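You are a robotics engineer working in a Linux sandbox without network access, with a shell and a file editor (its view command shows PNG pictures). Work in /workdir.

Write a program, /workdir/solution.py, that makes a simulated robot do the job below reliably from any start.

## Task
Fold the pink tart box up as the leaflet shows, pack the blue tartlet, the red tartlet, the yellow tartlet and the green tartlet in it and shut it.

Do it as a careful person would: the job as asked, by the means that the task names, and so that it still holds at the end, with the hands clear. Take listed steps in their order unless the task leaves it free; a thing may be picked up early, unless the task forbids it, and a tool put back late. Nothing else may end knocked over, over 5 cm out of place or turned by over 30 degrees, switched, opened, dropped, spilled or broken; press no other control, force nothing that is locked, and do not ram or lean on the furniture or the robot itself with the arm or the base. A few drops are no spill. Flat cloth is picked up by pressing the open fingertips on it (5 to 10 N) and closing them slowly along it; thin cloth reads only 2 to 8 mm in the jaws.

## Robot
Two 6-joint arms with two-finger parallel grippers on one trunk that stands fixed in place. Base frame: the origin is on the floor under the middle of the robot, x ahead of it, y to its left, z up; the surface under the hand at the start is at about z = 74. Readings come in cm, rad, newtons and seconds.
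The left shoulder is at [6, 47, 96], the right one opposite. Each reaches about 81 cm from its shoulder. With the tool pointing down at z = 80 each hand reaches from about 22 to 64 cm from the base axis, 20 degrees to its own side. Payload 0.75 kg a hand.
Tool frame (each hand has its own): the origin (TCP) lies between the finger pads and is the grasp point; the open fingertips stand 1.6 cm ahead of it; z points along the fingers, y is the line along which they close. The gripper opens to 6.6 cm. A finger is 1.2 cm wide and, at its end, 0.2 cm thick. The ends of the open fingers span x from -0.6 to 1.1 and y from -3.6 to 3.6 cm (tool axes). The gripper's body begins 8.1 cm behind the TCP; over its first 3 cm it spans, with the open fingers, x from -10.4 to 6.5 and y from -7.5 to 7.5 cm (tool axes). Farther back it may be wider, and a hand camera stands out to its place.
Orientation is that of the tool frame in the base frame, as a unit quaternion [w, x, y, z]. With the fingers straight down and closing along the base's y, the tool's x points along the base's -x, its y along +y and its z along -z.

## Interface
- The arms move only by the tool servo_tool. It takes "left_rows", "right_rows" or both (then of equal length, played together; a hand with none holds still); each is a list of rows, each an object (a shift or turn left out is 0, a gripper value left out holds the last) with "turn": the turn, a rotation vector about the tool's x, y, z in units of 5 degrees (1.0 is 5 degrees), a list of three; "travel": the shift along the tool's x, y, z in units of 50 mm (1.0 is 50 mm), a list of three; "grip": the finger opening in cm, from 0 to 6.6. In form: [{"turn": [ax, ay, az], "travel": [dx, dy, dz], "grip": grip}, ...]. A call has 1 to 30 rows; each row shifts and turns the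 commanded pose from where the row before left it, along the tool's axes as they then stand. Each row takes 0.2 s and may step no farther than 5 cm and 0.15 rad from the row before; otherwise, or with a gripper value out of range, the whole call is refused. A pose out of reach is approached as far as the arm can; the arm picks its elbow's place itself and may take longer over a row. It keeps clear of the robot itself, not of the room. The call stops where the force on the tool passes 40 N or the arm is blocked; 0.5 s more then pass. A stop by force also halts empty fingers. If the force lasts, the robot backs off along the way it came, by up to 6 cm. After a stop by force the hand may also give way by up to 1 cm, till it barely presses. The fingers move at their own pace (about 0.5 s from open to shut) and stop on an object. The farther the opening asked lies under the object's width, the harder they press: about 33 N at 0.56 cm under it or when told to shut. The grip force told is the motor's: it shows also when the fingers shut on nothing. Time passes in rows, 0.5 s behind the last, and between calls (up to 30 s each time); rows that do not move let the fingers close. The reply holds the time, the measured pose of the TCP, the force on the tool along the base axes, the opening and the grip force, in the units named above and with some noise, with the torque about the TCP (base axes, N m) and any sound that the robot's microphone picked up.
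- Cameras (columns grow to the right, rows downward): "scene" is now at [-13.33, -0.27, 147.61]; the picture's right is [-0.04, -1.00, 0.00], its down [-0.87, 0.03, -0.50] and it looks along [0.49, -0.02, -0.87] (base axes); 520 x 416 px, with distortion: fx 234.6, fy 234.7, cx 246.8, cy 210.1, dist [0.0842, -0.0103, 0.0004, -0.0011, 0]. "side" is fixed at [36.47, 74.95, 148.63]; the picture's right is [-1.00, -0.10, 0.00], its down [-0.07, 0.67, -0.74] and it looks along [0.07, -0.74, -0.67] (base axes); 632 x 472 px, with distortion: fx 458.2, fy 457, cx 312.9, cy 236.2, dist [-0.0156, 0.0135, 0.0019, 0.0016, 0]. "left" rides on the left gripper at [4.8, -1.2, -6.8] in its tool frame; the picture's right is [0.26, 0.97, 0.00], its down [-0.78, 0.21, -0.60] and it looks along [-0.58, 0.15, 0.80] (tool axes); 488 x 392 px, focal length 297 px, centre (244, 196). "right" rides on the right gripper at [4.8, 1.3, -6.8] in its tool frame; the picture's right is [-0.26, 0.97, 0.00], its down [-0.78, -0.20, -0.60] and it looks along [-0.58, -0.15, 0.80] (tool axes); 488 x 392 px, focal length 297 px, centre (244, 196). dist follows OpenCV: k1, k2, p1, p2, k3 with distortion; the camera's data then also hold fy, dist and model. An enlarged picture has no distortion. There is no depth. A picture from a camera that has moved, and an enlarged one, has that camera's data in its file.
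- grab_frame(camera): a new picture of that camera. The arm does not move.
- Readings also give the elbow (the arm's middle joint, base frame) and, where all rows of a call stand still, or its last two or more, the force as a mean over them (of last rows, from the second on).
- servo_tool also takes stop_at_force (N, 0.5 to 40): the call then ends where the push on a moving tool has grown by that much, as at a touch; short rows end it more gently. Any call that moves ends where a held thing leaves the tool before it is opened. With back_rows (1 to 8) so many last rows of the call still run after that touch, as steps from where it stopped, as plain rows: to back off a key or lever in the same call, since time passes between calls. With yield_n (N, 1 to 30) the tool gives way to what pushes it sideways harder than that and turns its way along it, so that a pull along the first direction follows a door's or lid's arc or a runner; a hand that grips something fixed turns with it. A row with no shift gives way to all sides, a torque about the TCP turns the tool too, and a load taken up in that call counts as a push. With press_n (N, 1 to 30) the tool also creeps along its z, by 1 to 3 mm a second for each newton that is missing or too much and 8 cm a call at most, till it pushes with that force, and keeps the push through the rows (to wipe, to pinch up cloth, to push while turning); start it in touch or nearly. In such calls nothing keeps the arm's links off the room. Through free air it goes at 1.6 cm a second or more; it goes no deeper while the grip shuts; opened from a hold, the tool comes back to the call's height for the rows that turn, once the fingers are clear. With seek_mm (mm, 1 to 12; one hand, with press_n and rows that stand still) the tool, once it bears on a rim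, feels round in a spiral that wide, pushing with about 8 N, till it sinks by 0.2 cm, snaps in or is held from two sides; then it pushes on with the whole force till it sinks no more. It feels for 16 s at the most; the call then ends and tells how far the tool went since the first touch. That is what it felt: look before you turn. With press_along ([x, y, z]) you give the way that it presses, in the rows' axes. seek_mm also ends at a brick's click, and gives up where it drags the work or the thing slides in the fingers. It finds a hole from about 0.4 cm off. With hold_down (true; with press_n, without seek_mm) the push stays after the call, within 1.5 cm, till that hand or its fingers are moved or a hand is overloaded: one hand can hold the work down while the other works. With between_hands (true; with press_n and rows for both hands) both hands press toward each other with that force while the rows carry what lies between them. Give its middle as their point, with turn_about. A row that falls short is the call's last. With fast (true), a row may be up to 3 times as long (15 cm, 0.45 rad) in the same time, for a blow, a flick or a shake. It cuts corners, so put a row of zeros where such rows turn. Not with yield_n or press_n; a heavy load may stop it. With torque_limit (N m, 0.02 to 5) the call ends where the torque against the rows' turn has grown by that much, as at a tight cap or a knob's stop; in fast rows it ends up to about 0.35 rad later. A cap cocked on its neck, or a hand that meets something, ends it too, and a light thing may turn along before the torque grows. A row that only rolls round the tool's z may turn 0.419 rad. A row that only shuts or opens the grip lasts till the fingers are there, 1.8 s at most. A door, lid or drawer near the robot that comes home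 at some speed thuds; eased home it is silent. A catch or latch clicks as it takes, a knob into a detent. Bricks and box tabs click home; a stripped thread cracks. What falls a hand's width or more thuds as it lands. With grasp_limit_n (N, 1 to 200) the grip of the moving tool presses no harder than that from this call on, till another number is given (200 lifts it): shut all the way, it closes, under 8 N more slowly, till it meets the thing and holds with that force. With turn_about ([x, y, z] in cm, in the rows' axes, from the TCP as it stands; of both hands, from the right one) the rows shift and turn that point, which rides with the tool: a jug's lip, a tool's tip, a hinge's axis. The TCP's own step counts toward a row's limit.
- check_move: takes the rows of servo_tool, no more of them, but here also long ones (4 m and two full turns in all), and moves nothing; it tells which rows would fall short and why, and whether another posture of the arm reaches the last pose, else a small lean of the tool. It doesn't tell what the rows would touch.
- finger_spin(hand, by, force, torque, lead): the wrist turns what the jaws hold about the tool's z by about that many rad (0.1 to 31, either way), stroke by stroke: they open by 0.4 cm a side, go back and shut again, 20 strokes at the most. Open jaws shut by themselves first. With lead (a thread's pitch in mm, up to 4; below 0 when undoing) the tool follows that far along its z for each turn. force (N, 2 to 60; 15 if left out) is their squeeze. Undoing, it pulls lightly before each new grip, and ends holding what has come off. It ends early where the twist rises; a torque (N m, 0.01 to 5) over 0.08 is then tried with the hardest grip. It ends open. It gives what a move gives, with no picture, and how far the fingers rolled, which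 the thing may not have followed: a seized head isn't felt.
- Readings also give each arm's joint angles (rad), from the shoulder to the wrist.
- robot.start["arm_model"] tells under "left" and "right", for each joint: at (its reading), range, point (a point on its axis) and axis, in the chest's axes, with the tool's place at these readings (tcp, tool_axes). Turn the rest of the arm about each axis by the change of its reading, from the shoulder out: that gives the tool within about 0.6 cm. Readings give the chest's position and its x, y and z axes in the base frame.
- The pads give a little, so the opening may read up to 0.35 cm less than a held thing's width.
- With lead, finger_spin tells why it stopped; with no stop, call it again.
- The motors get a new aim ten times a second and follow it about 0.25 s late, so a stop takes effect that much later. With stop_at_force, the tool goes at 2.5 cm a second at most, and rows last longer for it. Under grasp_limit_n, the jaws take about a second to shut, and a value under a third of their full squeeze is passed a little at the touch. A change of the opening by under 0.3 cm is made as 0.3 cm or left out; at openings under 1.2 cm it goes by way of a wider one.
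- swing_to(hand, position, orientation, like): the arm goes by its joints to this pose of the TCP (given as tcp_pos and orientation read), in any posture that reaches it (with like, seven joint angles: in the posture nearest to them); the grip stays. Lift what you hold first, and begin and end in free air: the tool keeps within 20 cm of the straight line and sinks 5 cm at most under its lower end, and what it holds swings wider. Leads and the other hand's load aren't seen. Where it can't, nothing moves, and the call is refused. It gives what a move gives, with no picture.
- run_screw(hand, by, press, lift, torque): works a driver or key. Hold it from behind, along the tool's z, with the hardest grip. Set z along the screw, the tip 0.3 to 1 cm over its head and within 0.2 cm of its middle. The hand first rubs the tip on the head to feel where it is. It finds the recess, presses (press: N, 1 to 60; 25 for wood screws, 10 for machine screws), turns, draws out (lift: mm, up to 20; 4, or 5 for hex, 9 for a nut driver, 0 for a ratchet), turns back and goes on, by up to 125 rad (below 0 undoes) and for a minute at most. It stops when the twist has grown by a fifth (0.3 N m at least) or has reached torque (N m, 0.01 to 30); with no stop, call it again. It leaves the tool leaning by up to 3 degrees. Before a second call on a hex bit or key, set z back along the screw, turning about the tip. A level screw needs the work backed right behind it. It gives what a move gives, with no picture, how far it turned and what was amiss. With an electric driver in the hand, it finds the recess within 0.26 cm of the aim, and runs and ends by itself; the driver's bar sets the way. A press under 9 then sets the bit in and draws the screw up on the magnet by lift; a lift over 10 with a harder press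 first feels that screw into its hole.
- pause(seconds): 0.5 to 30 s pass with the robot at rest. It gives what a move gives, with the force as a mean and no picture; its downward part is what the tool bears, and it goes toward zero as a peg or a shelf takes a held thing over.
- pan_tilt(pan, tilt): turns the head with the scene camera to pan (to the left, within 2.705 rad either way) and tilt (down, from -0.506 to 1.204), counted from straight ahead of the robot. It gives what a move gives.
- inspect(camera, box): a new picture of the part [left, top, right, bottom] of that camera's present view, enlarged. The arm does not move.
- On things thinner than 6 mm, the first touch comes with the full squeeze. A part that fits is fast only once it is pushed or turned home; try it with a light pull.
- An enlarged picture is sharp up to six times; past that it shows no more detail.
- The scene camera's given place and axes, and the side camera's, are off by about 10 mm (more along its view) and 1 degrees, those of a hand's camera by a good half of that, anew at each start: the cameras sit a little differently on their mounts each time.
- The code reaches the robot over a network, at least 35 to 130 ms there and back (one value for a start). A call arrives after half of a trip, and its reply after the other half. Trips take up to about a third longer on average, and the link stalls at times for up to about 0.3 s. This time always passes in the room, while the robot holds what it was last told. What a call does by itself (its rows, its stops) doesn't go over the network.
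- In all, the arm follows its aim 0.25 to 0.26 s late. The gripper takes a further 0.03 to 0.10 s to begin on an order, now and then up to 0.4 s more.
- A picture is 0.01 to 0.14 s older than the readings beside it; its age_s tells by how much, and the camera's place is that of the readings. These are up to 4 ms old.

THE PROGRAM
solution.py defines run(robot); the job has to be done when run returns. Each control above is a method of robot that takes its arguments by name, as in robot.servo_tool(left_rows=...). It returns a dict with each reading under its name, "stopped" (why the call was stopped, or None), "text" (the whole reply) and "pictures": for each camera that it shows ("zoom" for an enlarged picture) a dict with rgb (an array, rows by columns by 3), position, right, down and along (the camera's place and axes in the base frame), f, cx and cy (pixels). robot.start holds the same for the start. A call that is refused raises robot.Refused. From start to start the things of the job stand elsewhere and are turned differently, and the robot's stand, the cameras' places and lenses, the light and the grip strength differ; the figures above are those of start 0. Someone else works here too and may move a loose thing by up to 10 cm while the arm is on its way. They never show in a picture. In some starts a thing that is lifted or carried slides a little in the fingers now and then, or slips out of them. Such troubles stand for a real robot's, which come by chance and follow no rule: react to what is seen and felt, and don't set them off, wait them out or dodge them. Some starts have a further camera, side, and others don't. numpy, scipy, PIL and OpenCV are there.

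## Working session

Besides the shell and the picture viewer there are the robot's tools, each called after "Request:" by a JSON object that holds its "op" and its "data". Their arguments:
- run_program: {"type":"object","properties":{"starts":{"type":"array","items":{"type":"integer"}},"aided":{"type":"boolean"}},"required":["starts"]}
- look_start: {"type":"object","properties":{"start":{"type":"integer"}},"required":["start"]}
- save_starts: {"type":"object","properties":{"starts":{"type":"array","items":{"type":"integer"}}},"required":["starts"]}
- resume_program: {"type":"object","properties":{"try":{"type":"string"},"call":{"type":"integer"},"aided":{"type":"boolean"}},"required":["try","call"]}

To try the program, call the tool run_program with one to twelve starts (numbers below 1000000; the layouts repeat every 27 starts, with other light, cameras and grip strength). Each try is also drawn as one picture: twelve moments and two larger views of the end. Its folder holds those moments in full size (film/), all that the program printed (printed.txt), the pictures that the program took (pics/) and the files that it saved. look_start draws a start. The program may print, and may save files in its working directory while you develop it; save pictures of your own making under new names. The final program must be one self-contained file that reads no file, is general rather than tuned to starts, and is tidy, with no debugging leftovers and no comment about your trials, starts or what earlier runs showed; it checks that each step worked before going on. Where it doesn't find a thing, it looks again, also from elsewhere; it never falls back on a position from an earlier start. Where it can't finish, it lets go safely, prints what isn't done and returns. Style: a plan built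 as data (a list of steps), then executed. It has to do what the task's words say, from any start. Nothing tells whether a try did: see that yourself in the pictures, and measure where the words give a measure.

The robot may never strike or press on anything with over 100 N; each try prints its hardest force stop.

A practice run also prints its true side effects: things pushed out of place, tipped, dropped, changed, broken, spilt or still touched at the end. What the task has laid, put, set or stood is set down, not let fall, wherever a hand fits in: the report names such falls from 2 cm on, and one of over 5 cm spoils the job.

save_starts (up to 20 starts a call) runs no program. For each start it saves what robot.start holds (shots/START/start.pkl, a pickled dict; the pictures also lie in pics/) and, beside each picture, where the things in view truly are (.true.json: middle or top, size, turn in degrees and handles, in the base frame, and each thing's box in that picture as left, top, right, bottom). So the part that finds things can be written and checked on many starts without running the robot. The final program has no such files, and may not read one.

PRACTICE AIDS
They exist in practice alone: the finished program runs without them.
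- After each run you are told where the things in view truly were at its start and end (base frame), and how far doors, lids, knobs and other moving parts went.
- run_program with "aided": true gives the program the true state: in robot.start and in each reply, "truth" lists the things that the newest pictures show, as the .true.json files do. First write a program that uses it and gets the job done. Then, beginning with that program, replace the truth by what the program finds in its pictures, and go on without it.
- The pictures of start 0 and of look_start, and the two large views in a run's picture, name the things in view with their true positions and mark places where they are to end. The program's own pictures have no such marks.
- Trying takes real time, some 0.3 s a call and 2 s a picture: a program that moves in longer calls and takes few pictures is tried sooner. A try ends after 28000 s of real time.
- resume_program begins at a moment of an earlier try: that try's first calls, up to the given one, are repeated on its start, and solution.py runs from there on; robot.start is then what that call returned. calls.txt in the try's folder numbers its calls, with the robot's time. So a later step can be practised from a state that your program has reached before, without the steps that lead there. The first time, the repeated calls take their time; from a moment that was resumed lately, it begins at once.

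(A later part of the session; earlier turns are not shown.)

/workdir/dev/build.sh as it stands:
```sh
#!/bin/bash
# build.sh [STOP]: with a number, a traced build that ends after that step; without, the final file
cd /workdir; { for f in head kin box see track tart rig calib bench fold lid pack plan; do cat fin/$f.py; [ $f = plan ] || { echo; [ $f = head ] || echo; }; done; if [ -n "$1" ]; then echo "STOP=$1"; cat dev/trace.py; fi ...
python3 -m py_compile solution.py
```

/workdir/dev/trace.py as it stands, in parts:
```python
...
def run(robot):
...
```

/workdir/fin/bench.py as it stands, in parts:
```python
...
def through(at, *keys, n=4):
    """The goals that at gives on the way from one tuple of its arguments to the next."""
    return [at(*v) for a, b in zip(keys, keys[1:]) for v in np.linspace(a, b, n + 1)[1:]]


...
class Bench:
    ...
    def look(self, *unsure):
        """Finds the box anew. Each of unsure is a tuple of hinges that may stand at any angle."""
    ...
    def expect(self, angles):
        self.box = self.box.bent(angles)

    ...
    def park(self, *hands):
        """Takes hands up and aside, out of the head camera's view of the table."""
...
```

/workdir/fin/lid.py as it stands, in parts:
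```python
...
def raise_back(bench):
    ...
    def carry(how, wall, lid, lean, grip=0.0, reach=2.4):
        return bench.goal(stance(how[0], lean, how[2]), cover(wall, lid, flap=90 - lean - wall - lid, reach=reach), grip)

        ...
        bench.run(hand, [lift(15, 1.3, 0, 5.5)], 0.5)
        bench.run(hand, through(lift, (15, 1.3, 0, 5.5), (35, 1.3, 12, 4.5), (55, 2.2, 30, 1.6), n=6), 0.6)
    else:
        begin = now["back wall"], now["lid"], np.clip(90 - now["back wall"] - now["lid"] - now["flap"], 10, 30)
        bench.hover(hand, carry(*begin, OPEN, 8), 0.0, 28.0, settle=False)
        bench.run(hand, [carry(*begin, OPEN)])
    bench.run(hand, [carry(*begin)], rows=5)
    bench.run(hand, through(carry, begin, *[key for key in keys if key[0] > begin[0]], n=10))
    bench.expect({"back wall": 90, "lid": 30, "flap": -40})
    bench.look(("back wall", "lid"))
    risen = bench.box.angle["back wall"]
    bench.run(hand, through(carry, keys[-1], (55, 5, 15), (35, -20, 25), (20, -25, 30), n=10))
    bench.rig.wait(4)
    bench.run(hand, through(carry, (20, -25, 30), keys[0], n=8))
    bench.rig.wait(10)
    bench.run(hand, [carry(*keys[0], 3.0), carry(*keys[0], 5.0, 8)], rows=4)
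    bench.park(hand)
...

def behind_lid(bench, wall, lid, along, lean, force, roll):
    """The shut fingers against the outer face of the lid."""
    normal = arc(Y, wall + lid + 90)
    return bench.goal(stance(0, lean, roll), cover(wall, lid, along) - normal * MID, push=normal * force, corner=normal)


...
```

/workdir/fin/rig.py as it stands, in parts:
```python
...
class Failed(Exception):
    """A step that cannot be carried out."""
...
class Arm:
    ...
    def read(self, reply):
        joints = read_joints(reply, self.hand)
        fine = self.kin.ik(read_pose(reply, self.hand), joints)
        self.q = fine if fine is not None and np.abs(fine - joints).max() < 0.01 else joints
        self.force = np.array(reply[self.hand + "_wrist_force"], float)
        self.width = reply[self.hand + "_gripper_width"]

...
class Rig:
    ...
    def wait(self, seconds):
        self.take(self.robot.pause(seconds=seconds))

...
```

```bash
cd /workdir; python3 - <<'E'
p='fin/lid.py'; s=open(p).read()
old=s[s.index('    bench.expect({"back wall": 90, "lid": 30, "flap": -40})'):s.index('def behind_lid')]
new='''    bench.expect({"back wall": 90, "lid": 30, "flap": -32})
    bench.look(("back wall", "lid"))
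    risen = bench.box.angle["back wall"]
    bench.run(hand, through(carry, *keys[::-1], n=10))
    bench.rig.wait(16)
    bench.run(hand, [carry(*keys[0], 3.0), carry(*keys[0], 5.0, 8)], rows=4)
    bench.park(hand)
    bench.expect({"back wall": 2, "lid": 4, "flap": 30})
    bench.look(("back wall", "lid"), ("flap",))
    if risen < 80 or bench.box.angle["back wall"] + bench.box.angle["lid"] > 18:
        raise Failed("the lid did not follow the hand")


'''
s=s.replace(old,new); open(p,'w').write(s)
E
cat dev/trace.py; cat dev/t.sh; cat fin/track.py | sed -n 1,110p
```

```text
import pickle,os,sys,glob,time,traceback
np.set_printoptions(precision=2,suppress=True,linewidth=250)
LOCAL='LOCAL' in os.environ
def log(*a):
    for n in('log.txt','trace.txt'):
        with open(n,'a') as f: print(*a,file=f)
def trace(*a):
    with open('trace.txt','a') as f: print(*a,file=f)
def short(n): return {'lid':'lid','flap':'flap','front wall':'frw'}.get(n) or ''.join(w[0] for w in n.split())
KNOWN=('stops so far','time_s','left_','right_','chest','head pan','left joints allow','right joints allow')
class Spy:
    def __init__(s,robot): s._r=robot; s.start=robot.start; s.Refused=robot.Refused; s.n=0; s.th={}; s.t=0; s.fresh={}
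    def __getattr__(s,name):
        def f(**kw):
            s.n+=1
            try: r=getattr(s._r,name)(**kw)
            except s.Refused as e: log('   #%d REFUSED'%s.n,str(e)[:200]); raise
            odd=[l for l in r.get('text','').split('\n') if l and not l.startswith(KNOWN)]
            if odd and name not in('inspect','grab_frame'): log('   #%d'%s.n,name,str(odd)[:260])
            s.fresh={t['name'].replace('pink tart box ','').replace('pink tart ',''):t for t in r.get('truth',[])}; s.th.update(s.fresh); s.t=r.get('time_s',s.t)
            return r
        return f
def true_angles(b,th):
    far,near=('right','left') if b.box is None or b.sense>0 else('left','right')
    return {k.replace(far,'far').replace(near,'near').replace('lid wing','wing').replace('lid flap','flap'):t['now'] for k,t in th.items() if 'now' in t}
def true_place(th): t=th['box']; return np.r_[t['centre'][:2],np.radians(t['yaw'])]
def changes(b):
    s=b.rig.robot; now={short(k):round(v) for k,v in true_angles(b,s.fresh).items()}; x=s.fresh.get('box')
    if x: now['box']='%.1f,%.1f,%.0f'%(*x['centre'][:2],x['yaw'])+(' t%d'%x['tilt'] if x['tilt'] else '')
    for k,t in s.fresh.items():
        if k.endswith('tartlet') and 'centre' in t: now[k[:3]]='%.1f,%.1f,%.1f'%tuple(t['centre'])+(' t%d'%t['tilt'] if t.get('tilt',0)>3 else '')
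    old=s.__dict__.setdefault('old',{}); out=' '.join('%s=%s'%kv for kv in now.items() if kv[1]!=old.get(kv[0],0)); old.update(now); return out
def callers(): return '<'.join('%s:%d'%(f.name,f.lineno) for f in traceback.extract_stack()[::-1] if f.name not in('run','play','w_play','w_wait','callers','note','w_look','wait','w_init'))[:34]
BENCH=[]
def note(hands):
    b=BENCH[0]; s=''
    for h in hands if b.box else ():
        a=b.arm[h]; I=inv(b.B); p=apply(I@a.pose(),[0,0,TIP]); e=p-apply(I@a.goal(),[0,0,TIP])
        s+=' %s %.1f,%.1f,%.1f e%.1f,%.1f,%.1f g%.2f P%.0f F%.0f'%(h[0].upper(),*p,*e,a.width,np.linalg.norm(a.push),np.linalg.norm(a.force))
    trace('#%d'%b.rig.robot.n,callers(),s,'|',changes(b),'| '+b.rig.robot._r.contacts() if LOCAL else '')
_play,_wait,_look,_choose,_adjust,_plan,_sight,_find=Rig.play,Rig.wait,Bench.look,Bench.choose,Calibration.adjust,plan_carry,sight_tartlet,find_tartlets
def w_play(rig,paths,*a,**o):
    try: _play(rig,paths,*a,**o)
    finally: note(paths)
def w_wait(rig,s): _wait(rig,s); note(())
def w_look(b,*unsure):
    s=b.rig.robot
    if LOCAL: s.pause(seconds=.1); b.box=Box(*true_place(s.th),{k:v*(abs(v)>2) for k,v in true_angles(b,s.th).items()}); return
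    t=time.process_time(); p=_look(b,*unsure); v=fit_box(p,b.box,{},.02,(3,))[1].sum(1); tr=true_angles(b,s.fresh); d=''
    if 'box' in s.fresh: e=b.box.place-true_place(s.fresh); d='err %.2f,%.2f,%.1f'%(*e[:2],np.degrees(wrap(e[2])))
    wrong=' '.join('%s=%.0f(%.0f)'%(short(k),b.box.angle[k],a) for k,a in tr.items() if abs(a-b.box.angle[k])>4)
    trace('#%d look %.1f,%.1f,%.1f v%d/%d %s %s %s %.1fs'%(s.n,*b.box.place[:2],np.degrees(b.box.place[2]),*v,d,' '.join('%s=%.0f'%(short(k),b.box.angle[k]) for g in unsure for k in g),wrong and 'WRONG '+wrong,time.process_time()-t))
    return p
def w_choose(b,hand,path,options,*a):
    try: how=_choose(b,hand,path,options,*a)
    except Failed: log('   no room',[b.leeway(hand,path(o)).round(1) for o in options[:3]]); raise
    l=b.leeway(hand,path(how)); (log if l.min()<.2 else trace)("   choose",how.at[:3,3] if isinstance(how,Goal) else how,l.round(1)); return how
def w_adjust(c):
    box=_adjust(c); e=c.errors(c.x)[:-len(c.x)]*2; trace('   adjust',len(c.views),'rms %.2f'%np.sqrt((e**2).mean()),np.degrees(c.rig.arm['left'].offset),np.degrees(c.rig.arm['right'].offset),c.x[24:30]); return box
def w_plan(b,colour,targets):
    t=time.process_time(); p=_plan(b,colour,targets); log('   plan',colour,b.tartlets[colour][:2],p and '%.2f %s %d %d %d %s'%(*p[:5],p.target[:2]),'%.0fs'%(time.process_time()-t)); return p
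def true_tartlet(b,c): return np.r_[b.rig.robot.th[c+' tartlet']['centre'][:2],TABLE]
def w_sight(b,hand,colour,near,within):
    if LOCAL: return np.r_[true_tartlet(b,colour)[:2],near[2]]
    f=_sight(b,hand,colour,near,within); trace('   sight',f,'moved',(f-near)[:2]); return f
def w_find(b):
    if LOCAL: b.park(*SIDE); b.look(); b.tartlets={c:true_tartlet(b,c) for c in GLAZE}; return
    p=_find(b); trace('   tartlets',{c[0]:(v[:2]-(true_tartlet(b,c)[:2] if c+' tartlet' in b.rig.robot.th else 0)) for c,v in b.tartlets.items()}); return p
Rig.play,Rig.wait,Bench.look,Bench.choose,Calibration.adjust,plan_carry,sight_tartlet,find_tartlets=w_play,w_wait,w_look,w_choose,w_adjust,w_plan,w_sight,w_find
_post,_turn=fit_posture,turning
def w_post(p,c,foot):
    t=time.process_time(); f=_post(p,c,foot); log('   posture',c,'%.2f'%f[0],*f[1:],'%.0fs'%(time.process_time()-t),str(BENCH[0].rig.robot.th.get(c+' tartlet'))[:200]); return f
fit_posture=w_post
_init=Failed.__init__
def w_init(e,*a): _init(e,*a); log('   FAILED',*a,'@',callers())
Failed.__init__=w_init
if LOCAL:
    def bare_spots(p): return [np.array([x,y,TABLE]) for x in range(35,60,2) for y in range(-47,48,2)]
    def local_start(b):
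        p=dict(b.rig.scene); p['frame']=camera_frame(p); tints(p); b.leaflet=find_leaflet(p); b.park(*SIDE); b.look()
    PLAN[0]=Step('start',local_start); PLAN[1]=PLAN[4]=Step('skip',lambda b:None)
def inject(name):
    f=globals()[name]
    def once(*a,**k): globals()[name]=f; raise Failed('injected')
    globals()[name]=once
if 'INJECT' in os.environ: inject(os.environ['INJECT'])
class Pk(pickle.Pickler):
    def persistent_id(s,o):
        if isinstance(o,Spy): return 'robot'
        if isinstance(o,type) and o.__name__ in globals() and globals()[o.__name__] is o and o.__module__ not in('builtins','functools','itertools') and not o.__module__.startswith(('numpy','scipy')): return o.__name__
def unpickle(spy,path): return type('U',(pickle.Unpickler,),dict(persistent_load=lambda s,i:spy if i=='robot' else globals()[i]))(open(path,'rb')).load()
def key(r): return np.r_[r['time_s']/100,r['left_joint angles'],r['right_joint angles'],r['left_wrist_force'],r['right_wrist_force']]
FIRST,LAST=int(os.environ.get('FROM',0)),int(os.environ.get('TO',STOP))
def run(robot):
    spy=Spy(robot); first=0
    if LOCAL and FIRST: first,spy.n,spy.start,b,x=unpickle(spy,'s%02d.pkl'%FIRST); robot.load(x)
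    elif robot.start['time_s']>.5:
        k=key(robot.start); d,path=min((np.abs(np.load(p)-k)[:15].max(),p) for p in glob.glob(open('/workdir/dev/resume').read().strip() or '/workdir/runs/*/s[0-9]*.npy'))
        first,spy.n,spy.start,b,_=unpickle(spy,path.replace('.npy','.pkl')); log('resumed',path,d)
        if d>.01:
            BENCH[:]=[b]; b.holding=None; exec(open('/workdir/dev/hook').read(),globals(),dict(b=b))
            for h,a in b.arm.items(): b.rig.regain(h); a.restart(); a.grip=a.width
            b.park(*SIDE); PLAN[first].check(b)
    else: b=Bench(spy)
    b.__dict__.update({k:v for k,v in Bench(spy).__dict__.items() if k not in b.__dict__}); BENCH[:]=[b]
    for i,step in list(enumerate(PLAN))[first:LAST+1]:
        r=spy.pause(seconds=.5); np.save('s%02d.npy'%i,key(r)); Pk(open('s%02d.pkl'%i,'wb')).dump((i,spy.n,spy.start,b,robot.dump() if LOCAL else None)); n=spy.n; tries=[]
        def action(b,step=step):
            if tries: log('   again',' '.join('%s=%.0f'%(short(k),v) for k,v in b.box.angle.items() if v) if b.box else '')
            tries.append(1); step.action(b)
        try: trouble=carry_out(b,step._replace(action=action))
        except Exception: log(traceback.format_exc()[-700:]); return
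        names=[k for k in HINGES if k in step.name or 'lock' in step.name and 'wall' in k or 'shut' in step.name and k in('lid','flap','far wing','near wing')]; tr=true_angles(b,spy.th)
        log('%d #%d t%.0f %s'%(i,n,spy.t,step.name[-18:]),'x%d'%len(tries) if len(tries)>1 else '',*['%s=%.0f(%.0f)'%(short(k),b.box.angle[k],tr.get(k,-99)) for k in names],'%.1f,%.1f,%.0f'%(*b.box.place[:2],np.degrees(b.box.place[2])) if b.box else '',trouble or '')
        if LOCAL: robot.shot(step.name,half=30,at=(0,5,3))
        if trouble: b.let_go(); return
t () 
{ 
    awk -v a=$2 -v b=$3 '{if(match($0,/^ *#[0-9]+/)){n=substr($1,2)+0} if(n>=a&&n<=b)print}' runs/$1/trace.txt | sed -E 's/<[a-z_<>:0-9]* +/ /' | cut -c1-${4:-170}
}
def card_map(picture):
    """How much each pixel looks like the card's pink face, from 0 to 1; not a number on the robot and on tartlets."""
    if "card" not in picture:
        tint = tints(picture)
        pink = tint @ PINK / (PINK @ PINK)
        light = cv2.medianBlur(lightness(picture), 5)
        other = (light < 0.6) & (pink < 0.5) | (pink > 2.4) | (np.abs(tint @ [PINK[1], -PINK[0]]) / (PINK @ PINK) > 0.55)
        other = cv2.dilate(cv2.erode(other.astype("u1"), np.ones((5, 5))), np.ones((9, 9)))
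        picture["card"] = np.where(other, np.nan, np.clip(pink, 0, 1)).astype("f4")
    return picture["card"]


def match_edges(picture, box, radius):
    """Edge points in view as (panel's number, point), where they are seen, their normals, and whether they were found."""
    view, eye = inv(picture["frame"]), picture["frame"][:3, 3]
    owner, local, world, tangent = [], [], [], []
    for i, (name, T) in enumerate(box.frames().items()):
        panel = PANELS[name]
        rim = panel.rim + UP * CARD * (apply(inv(T), eye)[2] > MID)
        owner += [i] * len(rim)
        local += list(rim)
        world += list(apply(T, rim))
        tangent += list(np.cross(UP, panel.rim_out) @ T[:3, :3].T)
    owner, local, world = np.array(owner), np.array(local), np.array(world)
    uv = project(picture, view, world)[0]
    normal = (project(picture, view, world + 0.01 * np.array(tangent))[0] - uv)[:, ::-1] * (1, -1)
    normal /= np.linalg.norm(normal, axis=1)[:, None] + 1e-12

    def across(half, keep):
        return uv[keep, None] + np.arange(-half, half + 0.1, 0.5)[:, None] * normal[keep, None]
    pixels = across(6, slice(None))
    rays = np.dstack([(pixels - (picture["cx"], picture["cy"])) / picture["f"], np.ones(pixels.shape[:2])]) @ picture["frame"][:3, :3].T
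    hit, face = (v.reshape(pixels.shape[:2]) for v in box.cast(eye, rays.reshape(-1, 3)))
    model = gaussian_filter1d(face.astype("f4"), 2.6, axis=1)[:, 4:-4]
    keep = (hit[:, 9:-9] == owner[:, None]).any(1) & (np.ptp(model[:, 4:-4], axis=1) > 0.3)
    pixels, model = across(4 + radius, keep), model[keep]
    seen = sliding_window_view(map_coordinates(card_map(picture), [pixels[..., 1], pixels[..., 0]], order=1, cval=np.nan), 17, axis=1)
    shifts = np.arange(-radius, radius + 0.1, 0.5)
    cost = (seen - model[:, None]).var(2) / model.var(1)[:, None] + 2 * (seen - model[:, None]).mean(2) ** 2
    clear = ~np.isnan(cost[:, 2 * radius])
    cost = np.nan_to_num(cost, nan=9.0)
    weight = np.exp(-(cost - cost.min(1)[:, None]) / 0.05)
    best = (cost + 0.15 * (shifts / radius) ** 2).argmin(1)
    weight *= np.abs(np.arange(len(shifts)) - best[:, None]) < 3
    shift = (weight * shifts).sum(1) / (weight.sum(1) + 1e-30)
    found = (cost[np.arange(len(best)), best] < 0.5) & (np.abs(shift) < radius - 0.3)
    return tuple(v[found | clear] for v in (owner[keep], local[keep], uv[keep] + shift[:, None] * normal[keep], normal[keep], found))


def edge_errors(picture, box, match):
    owner, local, seen, normal, _ = match
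    T = np.array(list(box.frames().values()))[owner]
    world = np.einsum("nij,nj->ni", T[:, :3, :3], local) + T[:, :3, 3]
    return ((project(picture, inv(picture["frame"]), world)[0] - seen) * normal).sum(1)


def fit_box(picture, box, doubts, loose=1.0, radii=(12, 6, 3)):
    """Fits the place and the hinges in doubts. Gives the box, and for each panel how much of its edges agrees and how much not."""
    spread = np.r_[loose, loose, loose / 12, list(doubts.values())]

    def changed(x):
        x = x * spread
        return Box(*(box.place + x[:3]), {**box.angle, **{name: box.angle[name] + a for name, a in zip(doubts, x[3:])}})
    x = np.zeros(len(spread))
    for radius in radii:
        match = match_edges(picture, changed(x), radius)
        found = [v[match[4]] for v in match]
        for _ in range(3):
            errors = edge_errors(picture, changed(x), found)
            J = np.array([edge_errors(picture, changed(x + 1e-4 * e), found) - errors for e in np.eye(len(x))]) / 1e-4
            weight = 1 / ((radius / 3) ** 2 + 2 * errors ** 2)
            x -= np.linalg.solve(J * weight @ J.T + np.eye(len(x)), J * weight @ errors + x)
    good = match[4] * np.interp(np.abs(edge_errors(picture, changed(x), match)), [1, 3], [1, 0])
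    share = 1 / np.clip(1 - cdist(match[2], match[2]) / 5, 0, 1).sum(1)
    return changed(x), np.array([np.bincount(match[0], share * which, len(PANELS)) for which in (good, 1 - good)])


def merit(votes):
    return votes[0].sum() - 0.7 * votes[1].sum()


def scan_hinges(picture, box, names):
    """The box with the angles of some hinges that fit best, wherever they stand. A side's ears may be bent back."""
    grid = range(-40, 131, 10) if len(names) == 1 else range(0, 121, 15)
    ears = tuple(name for name in HINGES if name.endswith("ear") and PANELS[name].parent in names)
    starts = [box] + [box.bent({**dict(zip(names, angles)), **dict.fromkeys(ears, back)})
                      for angles in product(grid, repeat=len(names)) for back in ((-5, -22, -40) if ears else [0])]
    fits = [fit_box(picture, start, dict.fromkeys(names + ears, 6), 0.02, (8, 3))
            for start in starts if start is box or start.lowest() > TABLE - 0.7]
    return max(fits, key=lambda fit: merit(fit[1]) - sum(abs(fit[0].angle[name] - box.angle[name]) for name in names) / 40)[0]


def search_box(picture, box, yaws):
    """The box laid where its silhouette covers the pink best, seen from above."""
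    corner, step, eye = np.array([0.0, -90.0]), 0.5, picture["frame"][:3, 3]
    evidence = np.nan_to_num(top_view(picture, np.nan_to_num(np.sign(card_map(picture) - 0.55)), corner, (100, 180), TABLE, step))
    options = []
    for yaw in yaws:
        turned, shape = Box(*box.place[:2], yaw, box.angle), np.zeros((161, 161), "f4")
        for name, T in turned.frames().items():
            rays = apply(T, PANELS[name].corners) - eye
            flat = (eye + rays * (TABLE - eye[2]) / rays[:, 2:])[:, :2] - box.place[:2]
            cv2.fillConvexPoly(shape, np.round(flat[:, ::-1] / step + 80).astype("i4"), 1.0)
        score = cv2.filter2D(evidence, -1, 2 * shape - cv2.dilate(shape, np.ones((9, 9))), borderType=cv2.BORDER_CONSTANT)
        options.append((score.max(), *(corner + np.array(np.unravel_index(score.argmax(), score.shape)) * step), yaw))
    return Box(*max(options)[1:], box.angle)
```

```bash
cd /workdir; dev/build.sh 99
```

```text
(no output)
```

Request:
{"op": "run_program", "data": {"starts": [324,325,327,331,335,337,339,341,344,346,348,350], "aided": true}}

```text
start 324: the program ran to its end; ended at 1306 s after 644 calls; force stops 1, the hardest at 40 N; side effects: none; picture: runs/065_start324/film.png
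truly, at the start (base frame, cm): pink tart box middle [41.4, -17.4, 74.1], turned -6.0 degrees; blue tartlet middle [41.5, 23.2, 75.4], turned -20.0 degrees; pink tart box inside top [41.4, -17.2, 74.3], turned -6.0 degrees; red tartlet middle [43.8, 36.5, 75.4], turned 59.0 degrees; yellow tartlet middle [28.6, -50.3, 75.4], turned -178.0 degrees; green tartlet middle [59.5, -36.7, 75.4], turned -41.0 degrees; pink tart box left lid wing middle [33.7, 5.4, 74.1], turned to 0.0 degrees (shut 90.0, open 0.0); pink tart box lid middle [43.5, 4.1, 74.1], turned to 0.0 degrees (shut 90.0, open 0.0); pink tart box left back ear middle [31.5, -5.6, 74.1], turned to 0.0 degrees (shut 90.0, open 0.0); pink tart box lid flap middle [44.5, 14.0, 74.1], turned to 0.0 degrees (shut 90.0, open 0.0); pink tart box back wall middle [42.5, -6.4, 74.1], turned to -0.0 degrees (shut 90.0, open 0.0); pink tart box right lid wing middle [53.4, 3.4, 74.1], turned to 0.0 degrees (shut 90.0, open 0.0); pink tart box left front ear middle [29.4, -27.0, 74.1], turned to -0.0 degrees (shut 90.0, open 0.0); pink tart box front wall middle [40.3, -28.3, 74.1], turned to -0.0 degrees (shut 90.0, open 0.0); pink tart box left side middle [30.4, -16.3, 74.1], turned to -0.0 degrees (shut 90.0, open 0.0); pink tart box right back ear middle [53.4, -7.7, 74.1], turned to 0.0 degrees (shut 90.0, open 0.0)
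truly, at the end (base frame, cm): pink tart box middle [40.6, -2.9, 74.1], turned 3.0 degrees; blue tartlet middle [43.5, -4.6, 75.7], turned -91.0 degrees; pink tart box inside top [40.6, -2.7, 74.3], turned 3.0 degrees; red tartlet middle [36.8, -5.0, 75.7], turned -95.0 degrees; yellow tartlet middle [37.1, 1.1, 75.7], turned -140.0 degrees; green tartlet middle [43.6, 1.4, 75.7], turned 2.0 degrees; pink tart box wall top middle [41.0, -10.7, 79.8], turned to 92.3 degrees (shut 90.0, open 0.0); pink tart box left front ear middle [35.8, -11.0, 77.0], turned to 89.6 degrees (shut 90.0, open 0.0); pink tart box front wall middle [41.0, -11.1, 77.0], turned to 89.5 degrees (shut 90.0, open 0.0); pink tart box inner wall middle [41.0, -10.4, 77.0], turned to 87.0 degrees (shut 90.0, open 0.0); pink tart box lid flap middle [40.9, -9.9, 77.1], turned to 86.3 degrees (shut 90.0, open 0.0); pink tart box left back ear middle [35.0, 4.7, 77.0], turned to 90.1 degrees (shut 90.0, open 0.0); pink tart box back wall middle [40.2, 5.4, 77.0], turned to 87.9 degrees (shut 90.0, open 0.0); pink tart box left side middle [32.5, -3.3, 77.0], turned to 89.8 degrees (shut 90.0, open 0.0); pink tart box left lid wing middle [32.8, -2.8, 77.4], turned to 88.2 degrees (shut 90.0, open 0.0); pink tart box lid middle [40.6, -2.2, 79.6], turned to 93.6 degrees (shut 90.0, open 0.0)
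truly, parts that move: pink tart box left lid wing turns from 90 (shut) to 0 (open) degrees: 0 at the start, 0 to 157.4 on the way, 88.2 at the end; pink tart box lid turns from 90 (shut) to 0 (open) degrees: 0 at the start, -0.4 to 93.6 on the way, 93.6 at the end; pink tart box left back ear turns from 90 (shut) to 0 (open) degrees: 0 at the start, -64.6 to 155.2 on the way, 90.1 at the end; pink tart box lid flap turns from 90 (shut) to 0 (open) degrees: 0 at the start, -32.5 to 121.5 on the way, 86.3 at the end; pink tart box back wall turns from 90 (shut) to 0 (open) degrees: -0 at the start, -0.7 to 90.5 on the way, 87.9 at the end; pink tart box right lid wing turns from 90 (shut) to 0 (open) degrees: 0 at the start, 0 to 168.2 on the way, 98.8 at the end; pink tart box left front ear turns from 90 (shut) to 0 (open) degrees: -0 at the start, -64.7 to 155.1 on the way, 89.6 at the end; pink tart box front wall turns from 90 (shut) to 0 (open) degrees: -0 at the start, -0.2 to 90.5 on the way, 89.5 at the end

start 325: the program ran to its end; ended at 1437 s after 674 calls; force stops 2, the hardest at 40 N; side effects: none; picture: runs/065_start325/film.png
truly, at the start (base frame, cm): pink tart box middle [40.1, -1.3, 74.1], turned -14.0 degrees; blue tartlet middle [33.8, 50.8, 75.4], turned -109.0 degrees; pink tart box inside top [40.1, -1.1, 74.3], turned -14.0 degrees; red tartlet middle [49.9, 40.7, 75.4], turned -149.0 degrees; yellow tartlet middle [58.0, -27.2, 75.4], turned -144.0 degrees; green tartlet middle [35.5, -32.6, 75.4], turned -6.0 degrees; pink tart box front wall middle [37.4, -12.0, 74.1], turned to -0.0 degrees (shut 90.0, open 0.0); pink tart box wall top middle [36.7, -15.1, 74.1], turned to -0.0 degrees (shut 90.0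, open 0.0); pink tart box inner wall middle [35.9, -18.2, 74.1], turned to -0.0 degrees (shut 90.0, open 0.0); pink tart box left front ear middle [26.8, -9.1, 74.1], turned to -0.0 degrees (shut 90.0, open 0.0); pink tart box left lid wing middle [35.7, 22.3, 74.1], turned to 0.0 degrees (shut 90.0, open 0.0); pink tart box lid middle [45.3, 19.6, 74.1], turned to 0.0 degrees (shut 90.0, open 0.0); pink tart box left back ear middle [32.0, 11.8, 74.1], turned to 0.0 degrees (shut 90.0, open 0.0); pink tart box left side middle [29.4, 1.3, 74.1], turned to -0.0 degrees (shut 90.0, open 0.0); pink tart box back wall middle [42.7, 9.4, 74.1], turned to -0.0 degrees (shut 90.0, open 0.0); pink tart box right front ear middle [48.2, -14.4, 74.1], turned to -0.0 degrees (shut 90.0, open 0.0)
truly, at the end (base frame, cm): pink tart box middle [39.2, -2.7, 74.1], turned 6.0 degrees; blue tartlet middle [42.4, -3.7, 75.7], turned 143.0 degrees; pink tart box inside top [39.2, -2.6, 74.3], turned 6.0 degrees; red tartlet middle [35.8, -4.1, 75.7], turned 75.0 degrees; yellow tartlet middle [42.0, 2.1, 75.7], turned -108.0 degrees; green tartlet middle [36.0, 1.9, 75.7], turned 98.0 degrees; pink tart box wall top middle [40.0, -10.5, 79.8], turned to 92.9 degrees (shut 90.0, open 0.0); pink tart box left front ear middle [34.8, -11.1, 77.0], turned to 89.6 degrees (shut 90.0, open 0.0); pink tart box front wall middle [40.1, -10.9, 77.0], turned to 89.5 degrees (shut 90.0, open 0.0); pink tart box inner wall middle [40.0, -10.2, 77.0], turned to 86.3 degrees (shut 90.0, open 0.0); pink tart box lid flap middle [40.0, -9.7, 76.8], turned to 85.4 degrees (shut 90.0, open 0.0); pink tart box right front ear middle [45.2, -10.0, 77.0], turned to 89.6 degrees (shut 90.0, open 0.0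); pink tart box back wall middle [38.4, 5.5, 77.0], turned to 88.0 degrees (shut 90.0, open 0.0); pink tart box left back ear middle [33.2, 4.5, 77.0], turned to 90.0 degrees (shut 90.0, open 0.0); pink tart box left side middle [31.1, -3.6, 77.0], turned to 89.7 degrees (shut 90.0, open 0.0); pink tart box left lid wing middle [31.5, -3.1, 77.3], turned to 89.3 degrees (shut 90.0, open 0.0)
truly, parts that move: pink tart box front wall turns from 90 (shut) to 0 (open) degrees: -0 at the start, -0.1 to 90.5 on the way, 89.5 at the end; pink tart box wall top turns from 90 (shut) to 0 (open) degrees: -0 at the start, -0.1 to 94.1 on the way, 92.9 at the end; pink tart box inner wall turns from 90 (shut) to 0 (open) degrees: -0 at the start, -0 to 133.9 on the way, 86.3 at the end; pink tart box left front ear turns from 90 (shut) to 0 (open) degrees: -0 at the start, -58.1 to 158.1 on the way, 89.6 at the end; pink tart box left lid wing turns from 90 (shut) to 0 (open) degrees: 0 at the start, 0 to 162.9 on the way, 89.3 at the end; pink tart box lid turns from 90 (shut) to 0 (open) degrees: 0 at the start, -0.4 to 94.4 on the way, 94.4 at the end; pink tart box left back ear turns from 90 (shut) to 0 (open) degrees: 0 at the start, -58 to 156.9 on the way, 90 at the end; pink tart box left side turns from 90 (shut) to 0 (open) degrees: -0 at the start, -0 to 154.5 on the way, 89.7 at the end

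start 327: the program ran to its end; ended at 1300 s after 634 calls; force stops 1, the hardest at 40 N; side effects: none; picture: runs/065_start327/film.png
truly, at the start (base frame, cm): pink tart box middle [45.4, -3.6, 74.1], turned 6.0 degrees; blue tartlet middle [52.4, 38.6, 75.4], turned -179.0 degrees; pink tart box inside top [45.4, -3.4, 74.3], turned 6.0 degrees; red tartlet middle [63.2, 35.9, 75.4], turned 110.0 degrees; yellow tartlet middle [67.1, -30.8, 75.4], turned -153.0 degrees; green tartlet middle [35.6, -34.9, 75.4], turned 57.0 degrees; pink tart box left lid wing middle [33.3, 17.1, 74.1], turned to 0.0 degrees (shut 90.0, open 0.0); pink tart box left back ear middle [33.4, 5.9, 74.1], turned to 0.0 degrees (shut 90.0, open 0.0); pink tart box lid middle [43.1, 17.8, 74.1], turned to 0.0 degrees (shut 90.0, open 0.0); pink tart box back wall middle [44.3, 7.4, 74.1], turned to -0.0 degrees (shut 90.0, open 0.0); pink tart box left front ear middle [35.7, -15.5, 74.1], turned to -0.0 degrees (shut 90.0, open 0.0); pink tart box left side middle [34.5, -4.8, 74.1], turned to -0.0 degrees (shut 90.0, open 0.0); pink tart box lid flap middle [42.1, 27.8, 74.1], turned to 0.0 degrees (shut 90.0, open 0.0); pink tart box front wall middle [46.6, -14.5, 74.1], turned to -0.0 degrees (shut 90.0, open 0.0); pink tart box wall top middle [47.0, -17.7, 74.1], turned to -0.0 degrees (shut 90.0, open 0.0); pink tart box right lid wing middle [52.9, 19.2, 74.1], turned to 0.0 degrees (shut 90.0, open 0.0)
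truly, at the end (base frame, cm): pink tart box middle [39.1, -3.6, 74.1], turned 2.0 degrees; blue tartlet middle [42.3, -5.1, 75.7], turned 119.0 degrees; pink tart box inside top [39.1, -3.5, 74.3], turned 2.0 degrees; red tartlet middle [36.1, -5.5, 75.7], turned 101.0 degrees; yellow tartlet middle [42.3, 1.3, 75.7], turned -112.0 degrees; green tartlet middle [36.0, 0.7, 75.7], turned 134.0 degrees; pink tart box wall top middle [39.3, -11.5, 79.8], turned to 92.5 degrees (shut 90.0, open 0.0); pink tart box left front ear middle [34.1, -11.6, 77.0], turned to 89.6 degrees (shut 90.0, open 0.0); pink tart box front wall middle [39.3, -11.8, 77.0], turned to 89.5 degrees (shut 90.0, open 0.0); pink tart box inner wall middle [39.3, -11.1, 77.0], turned to 86.8 degrees (shut 90.0, open 0.0); pink tart box lid flap middle [39.3, -10.6, 76.9], turned to 85.7 degrees (shut 90.0, open 0.0); pink tart box right front ear middle [44.5, -11.3, 77.0], turned to 89.6 degrees (shut 90.0, open 0.0); pink tart box left back ear middle [33.7, 4.0, 77.0], turned to 90.0 degrees (shut 90.0, open 0.0); pink tart box back wall middle [38.9, 4.6, 77.0], turned to 87.9 degrees (shut 90.0, open 0.0); pink tart box left side middle [31.0, -3.8, 77.0], turned to 89.7 degrees (shut 90.0, open 0.0); pink tart box left lid wing middle [31.4, -3.4, 77.4], turned to 88.8 degrees (shut 90.0, open 0.0)
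truly, parts that move: pink tart box left lid wing turns from 90 (shut) to 0 (open) degrees: 0 at the start, -3.3 to 164.9 on the way, 88.8 at the end; pink tart box left back ear turns from 90 (shut) to 0 (open) degrees: 0 at the start, -57.8 to 166.4 on the way, 90 at the end; pink tart box lid turns from 90 (shut) to 0 (open) degrees: 0 at the start, -0.4 to 94.1 on the way, 94.1 at the end; pink tart box back wall turns from 90 (shut) to 0 (open) degrees: -0 at the start, -0.4 to 90.5 on the way, 87.9 at the end; pink tart box left front ear turns from 90 (shut) to 0 (open) degrees: -0 at the start, -57.9 to 156.7 on the way, 89.6 at the end; pink tart box left side turns from 90 (shut) to 0 (open) degrees: -0 at the start, -0 to 154.6 on the way, 89.7 at the end; pink tart box lid flap turns from 90 (shut) to 0 (open) degrees: 0 at the start, -35.2 to 124.3 on the way, 85.7 at the end; pink tart box front wall turns from 90 (shut) to 0 (open) degrees: -0 at the start, -0.2 to 90.5 on the way, 89.5 at the end

start 331: the program ran to its end; ended at 1360 s after 669 calls; force stops 1, the hardest at 40 N; side effects: none; picture: runs/065_start331/film.png
truly, at the start (base frame, cm): pink tart box middle [32.3, -4.8, 74.1], turned 168.0 degrees; blue tartlet middle [28.4, 22.9, 75.4], turned -155.0 degrees; pink tart box inside top [32.2, -5.0, 74.3], turned 168.0 degrees; red tartlet middle [56.6, 16.4, 75.4], turned 98.0 degrees; yellow tartlet middle [52.8, -35.3, 75.4], turned -115.0 degrees; green tartlet middle [28.9, -51.6, 75.4], turned -130.0 degrees; pink tart box right front ear middle [23.7, 8.0, 74.1], turned to -0.0 degrees (shut 90.0, open 0.0); pink tart box front wall middle [34.5, 6.0, 74.1], turned to -0.0 degrees (shut 90.0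, open 0.0); pink tart box wall top middle [35.2, 9.1, 74.1], turned to -0.0 degrees (shut 90.0, open 0.0); pink tart box right side middle [21.5, -2.5, 74.1], turned to -0.0 degrees (shut 90.0, open 0.0); pink tart box inner wall middle [35.8, 12.2, 74.1], turned to -0.0 degrees (shut 90.0, open 0.0); pink tart box left lid wing middle [37.5, -28.2, 74.1], turned to 0.0 degrees (shut 90.0, open 0.0); pink tart box left front ear middle [45.2, 3.5, 74.1], turned to -0.0 degrees (shut 90.0, open 0.0); pink tart box lid middle [27.9, -25.9, 74.1], turned to 0.0 degrees (shut 90.0, open 0.0); pink tart box left back ear middle [40.8, -17.6, 74.1], turned to 0.0 degrees (shut 90.0, open 0.0); pink tart box lid flap middle [25.8, -35.7, 74.1], turned to 0.0 degrees (shut 90.0, open 0.0)
truly, at the end (base frame, cm): pink tart box middle [39.9, 3.5, 74.1], turned 178.0 degrees; blue tartlet middle [42.4, -0.7, 75.7], turned 166.0 degrees; pink tart box inside top [39.9, 3.3, 74.3], turned 178.0 degrees; red tartlet middle [35.5, -0.9, 75.7], turned 176.0 degrees; yellow tartlet middle [43.1, 4.9, 75.7], turned -84.0 degrees; green tartlet middle [36.5, 5.6, 75.7], turned -54.0 degrees; pink tart box wall top middle [40.2, 11.3, 79.8], turned to 92.7 degrees (shut 90.0, open 0.0); pink tart box right front ear middle [35.0, 11.6, 77.0], turned to 89.6 degrees (shut 90.0, open 0.0); pink tart box front wall middle [40.2, 11.7, 77.0], turned to 89.5 degrees (shut 90.0, open 0.0); pink tart box inner wall middle [40.2, 11.0, 77.0], turned to 86.6 degrees (shut 90.0, open 0.0); pink tart box lid flap middle [40.2, 10.5, 77.3], turned to 87.1 degrees (shut 90.0, open 0.0); pink tart box left front ear middle [45.4, 11.1, 77.0], turned to 89.6 degrees (shut 90.0, open 0.0); pink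 tart box back wall middle [39.5, -4.8, 77.0], turned to 87.9 degrees (shut 90.0, open 0.0); pink tart box right back ear middle [34.3, -4.1, 77.0], turned to 90.0 degrees (shut 90.0, open 0.0); pink tart box right side middle [31.7, 3.8, 77.0], turned to 90.3 degrees (shut 90.0, open 0.0); pink tart box right lid wing middle [32.1, 3.4, 77.6], turned to 88.6 degrees (shut 90.0, open 0.0)
truly, parts that move: pink tart box right front ear turns from 90 (shut) to 0 (open) degrees: -0 at the start, -63.9 to 158.3 on the way, 89.6 at the end; pink tart box front wall turns from 90 (shut) to 0 (open) degrees: -0 at the start, -0.1 to 90.6 on the way, 89.5 at the end; pink tart box wall top turns from 90 (shut) to 0 (open) degrees: -0 at the start, -0 to 94.1 on the way, 92.7 at the end; pink tart box right side turns from 90 (shut) to 0 (open) degrees: -0 at the start, -0 to 156.5 on the way, 90.3 at the end; pink tart box inner wall turns from 90 (shut) to 0 (open) degrees: -0 at the start, -0 to 137.3 on the way, 86.6 at the end; pink tart box left lid wing turns from 90 (shut) to 0 (open) degrees: 0 at the start, 0 to 167.9 on the way, 99.2 at the end; pink tart box left front ear turns from 90 (shut) to 0 (open) degrees: -0 at the start, -71.9 to 156.9 on the way, 89.6 at the end; pink tart box lid turns from 90 (shut) to 0 (open) degrees: 0 at the start, -0.4 to 92.7 on the way, 92.7 at the end

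start 335: the program ran to its end; ended at 1297 s after 613 calls; force stops 1, the hardest at 40 N; side effects: none; picture: runs/065_start335/film.png
truly, at the start (base frame, cm): pink tart box middle [47.2, 17.1, 74.1], turned 161.0 degrees; blue tartlet middle [29.3, 31.7, 75.4], turned -124.0 degrees; pink tart box inside top [47.2, 17.0, 74.3], turned 161.0 degrees; red tartlet middle [44.9, 44.8, 75.4], turned -9.0 degrees; yellow tartlet middle [58.2, -16.6, 75.4], turned 174.0 degrees; green tartlet middle [51.4, -36.4, 75.4], turned 173.0 degrees; pink tart box lid middle [40.3, -3.2, 74.1], turned to 0.0 degrees (shut 90.0, open 0.0); pink tart box lid flap middle [37.0, -12.7, 74.1], turned to 0.0 degrees (shut 90.0, open 0.0); pink tart box right lid wing middle [30.8, -0.3, 74.1], turned to 0.0 degrees (shut 90.0, open 0.0); pink tart box left lid wing middle [49.5, -6.7, 74.1], turned to 0.0 degrees (shut 90.0, open 0.0); pink tart box back wall middle [43.7, 6.7, 74.1], turned to -0.0 degrees (shut 90.0, open 0.0); pink tart box right back ear middle [33.3, 10.5, 74.1], turned to 0.0 degrees (shut 90.0, open 0.0); pink tart box right front ear middle [40.3, 30.9, 74.1], turned to -0.0 degrees (shut 90.0, open 0.0); pink tart box left back ear middle [54.2, 3.4, 74.1], turned to 0.0 degrees (shut 90.0, open 0.0); pink tart box inner wall middle [52.9, 33.6, 74.1], turned to -0.0 degrees (shut 90.0, open 0.0); pink tart box wall top middle [51.9, 30.6, 74.1], turned to -0.0 degrees (shut 90.0, open 0.0)
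truly, at the end (base frame, cm): pink tart box middle [38.9, 4.4, 74.1], turned -179.0 degrees; blue tartlet middle [42.1, -0.1, 75.7], turned 153.0 degrees; red tartlet middle [35.4, -0.3, 75.7], turned 33.0 degrees; yellow tartlet middle [41.8, 6.2, 75.7], turned 157.0 degrees; green tartlet middle [34.9, 6.2, 75.7], turned -91.0 degrees; pink tart box wall top middle [38.7, 12.2, 79.9], turned to 89.4 degrees (shut 90.0, open 0.0); pink tart box front wall middle [38.7, 12.6, 77.0], turned to 89.5 degrees (shut 90.0, open 0.0); pink tart box inner wall middle [38.7, 11.9, 77.0], turned to 89.9 degrees (shut 90.0, open 0.0); pink tart box lid flap middle [38.7, 11.4, 76.8], turned to 85.3 degrees (shut 90.0, open 0.0); pink tart box left front ear middle [43.9, 12.3, 77.0], turned to 89.6 degrees (shut 90.0, open 0.0); pink tart box lid middle [38.9, 3.7, 79.5], turned to 94.5 degrees (shut 90.0, open 0.0); pink tart box right side middle [30.7, 4.2, 77.0], turned to 89.7 degrees (shut 90.0, open 0.0); pink tart box right lid wing middle [31.2, 3.8, 77.3], turned to 89.9 degrees (shut 90.0, open 0.0); pink tart box right back ear middle [33.8, -3.6, 77.0], turned to 89.5 degrees (shut 90.0, open 0.0); pink tart box back wall middle [39.1, -3.9, 77.0], turned to 88.0 degrees (shut 90.0, open 0.0)
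truly, parts that move: pink tart box lid turns from 90 (shut) to 0 (open) degrees: 0 at the start, -0.4 to 94.5 on the way, 94.5 at the end; pink tart box lid flap turns from 90 (shut) to 0 (open) degrees: 0 at the start, -38.5 to 130 on the way, 85.3 at the end; pink tart box right lid wing turns from 90 (shut) to 0 (open) degrees: 0 at the start, 0 to 162.3 on the way, 89.9 at the end; pink tart box left lid wing turns from 90 (shut) to 0 (open) degrees: 0 at the start, 0 to 169.8 on the way, 100.4 at the end; pink tart box back wall turns from 90 (shut) to 0 (open) degrees: -0 at the start, -0.3 to 90.5 on the way, 88 at the end; pink tart box right back ear turns from 90 (shut) to 0 (open) degrees: 0 at the start, -45.2 to 155.8 on the way, 89.5 at the end; pink tart box right front ear turns from 90 (shut) to 0 (open) degrees: -0 at the start, -45.2 to 156.7 on the way, 89.6 at the end; pink tart box left back ear turns from 90 (shut) to 0 (open) degrees: 0 at the start, -39.6 to 154.7 on the way, 89.5 at the end

start 337: the program ran to its end; ended at 1372 s after 669 calls; force stops 1, the hardest at 40 N; side effects: none; picture: runs/065_start337/film.png
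truly, at the start (base frame, cm): pink tart box middle [46.7, 6.4, 74.1], turned 16.0 degrees; blue tartlet middle [60.2, 31.0, 75.4], turned -148.0 degrees; pink tart box inside top [46.6, 6.6, 74.3], turned 16.0 degrees; red tartlet middle [58.4, 42.4, 75.4], turned -92.0 degrees; yellow tartlet middle [46.5, -28.2, 75.4], turned 152.0 degrees; green tartlet middle [59.5, -26.5, 75.4], turned -55.0 degrees; pink tart box lid middle [40.7, 27.1, 74.1], turned to 0.0 degrees (shut 90.0, open 0.0); pink tart box right lid wing middle [50.1, 30.2, 74.1], turned to 0.0 degrees (shut 90.0, open 0.0); pink tart box lid flap middle [37.8, 36.7, 74.1], turned to 0.0 degrees (shut 90.0, open 0.0); pink tart box left lid wing middle [31.1, 24.6, 74.1], turned to 0.0 degrees (shut 90.0, open 0.0); pink tart box back wall middle [43.6, 17.0, 74.1], turned to -0.0 degrees (shut 90.0, open 0.0); pink tart box right back ear middle [54.2, 19.8, 74.1], turned to 0.0 degrees (shut 90.0, open 0.0); pink tart box left back ear middle [33.1, 13.7, 74.1], turned to 0.0 degrees (shut 90.0, open 0.0); pink tart box left front ear middle [39.2, -7.0, 74.1], turned to -0.0 degrees (shut 90.0, open 0.0); pink tart box left side middle [36.1, 3.3, 74.1], turned to -0.0 degrees (shut 90.0, open 0.0); pink tart box right side middle [57.3, 9.5, 74.1], turned to -0.0 degrees (shut 90.0, open 0.0)
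truly, at the end (base frame, cm): pink tart box middle [39.8, -4.2, 74.1], turned 2.0 degrees; blue tartlet middle [43.2, -5.7, 75.7], turned 173.0 degrees; pink tart box inside top [39.8, -4.0, 74.3], turned 2.0 degrees; red tartlet middle [36.8, -5.9, 75.7], turned -107.0 degrees; yellow tartlet middle [42.8, 0.5, 75.7], turned -177.0 degrees; green tartlet middle [36.6, 0.0, 75.7], turned 61.0 degrees; pink tart box wall top middle [40.1, -12.1, 79.8], turned to 92.7 degrees (shut 90.0, open 0.0); pink tart box left front ear middle [34.9, -12.3, 77.0], turned to 89.6 degrees (shut 90.0, open 0.0); pink tart box front wall middle [40.2, -12.4, 77.0], turned to 89.5 degrees (shut 90.0, open 0.0); pink tart box inner wall middle [40.1, -11.7, 77.0], turned to 86.6 degrees (shut 90.0, open 0.0); pink tart box lid flap middle [40.1, -11.2, 76.8], turned to 85.3 degrees (shut 90.0, open 0.0); pink tart box right front ear middle [45.3, -11.9, 77.0], turned to 89.6 degrees (shut 90.0, open 0.0); pink tart box left side middle [31.7, -4.5, 77.0], turned to 90.0 degrees (shut 90.0, open 0.0); pink tart box left lid wing middle [32.1, -4.1, 77.3], turned to 88.4 degrees (shut 90.0, open 0.0); pink tart box back wall middle [39.5, 4.0, 77.0], turned to 88.0 degrees (shut 90.0, open 0.0); pink tart box left back ear middle [34.3, 3.4, 77.0], turned to 89.9 degrees (shut 90.0, open 0.0)
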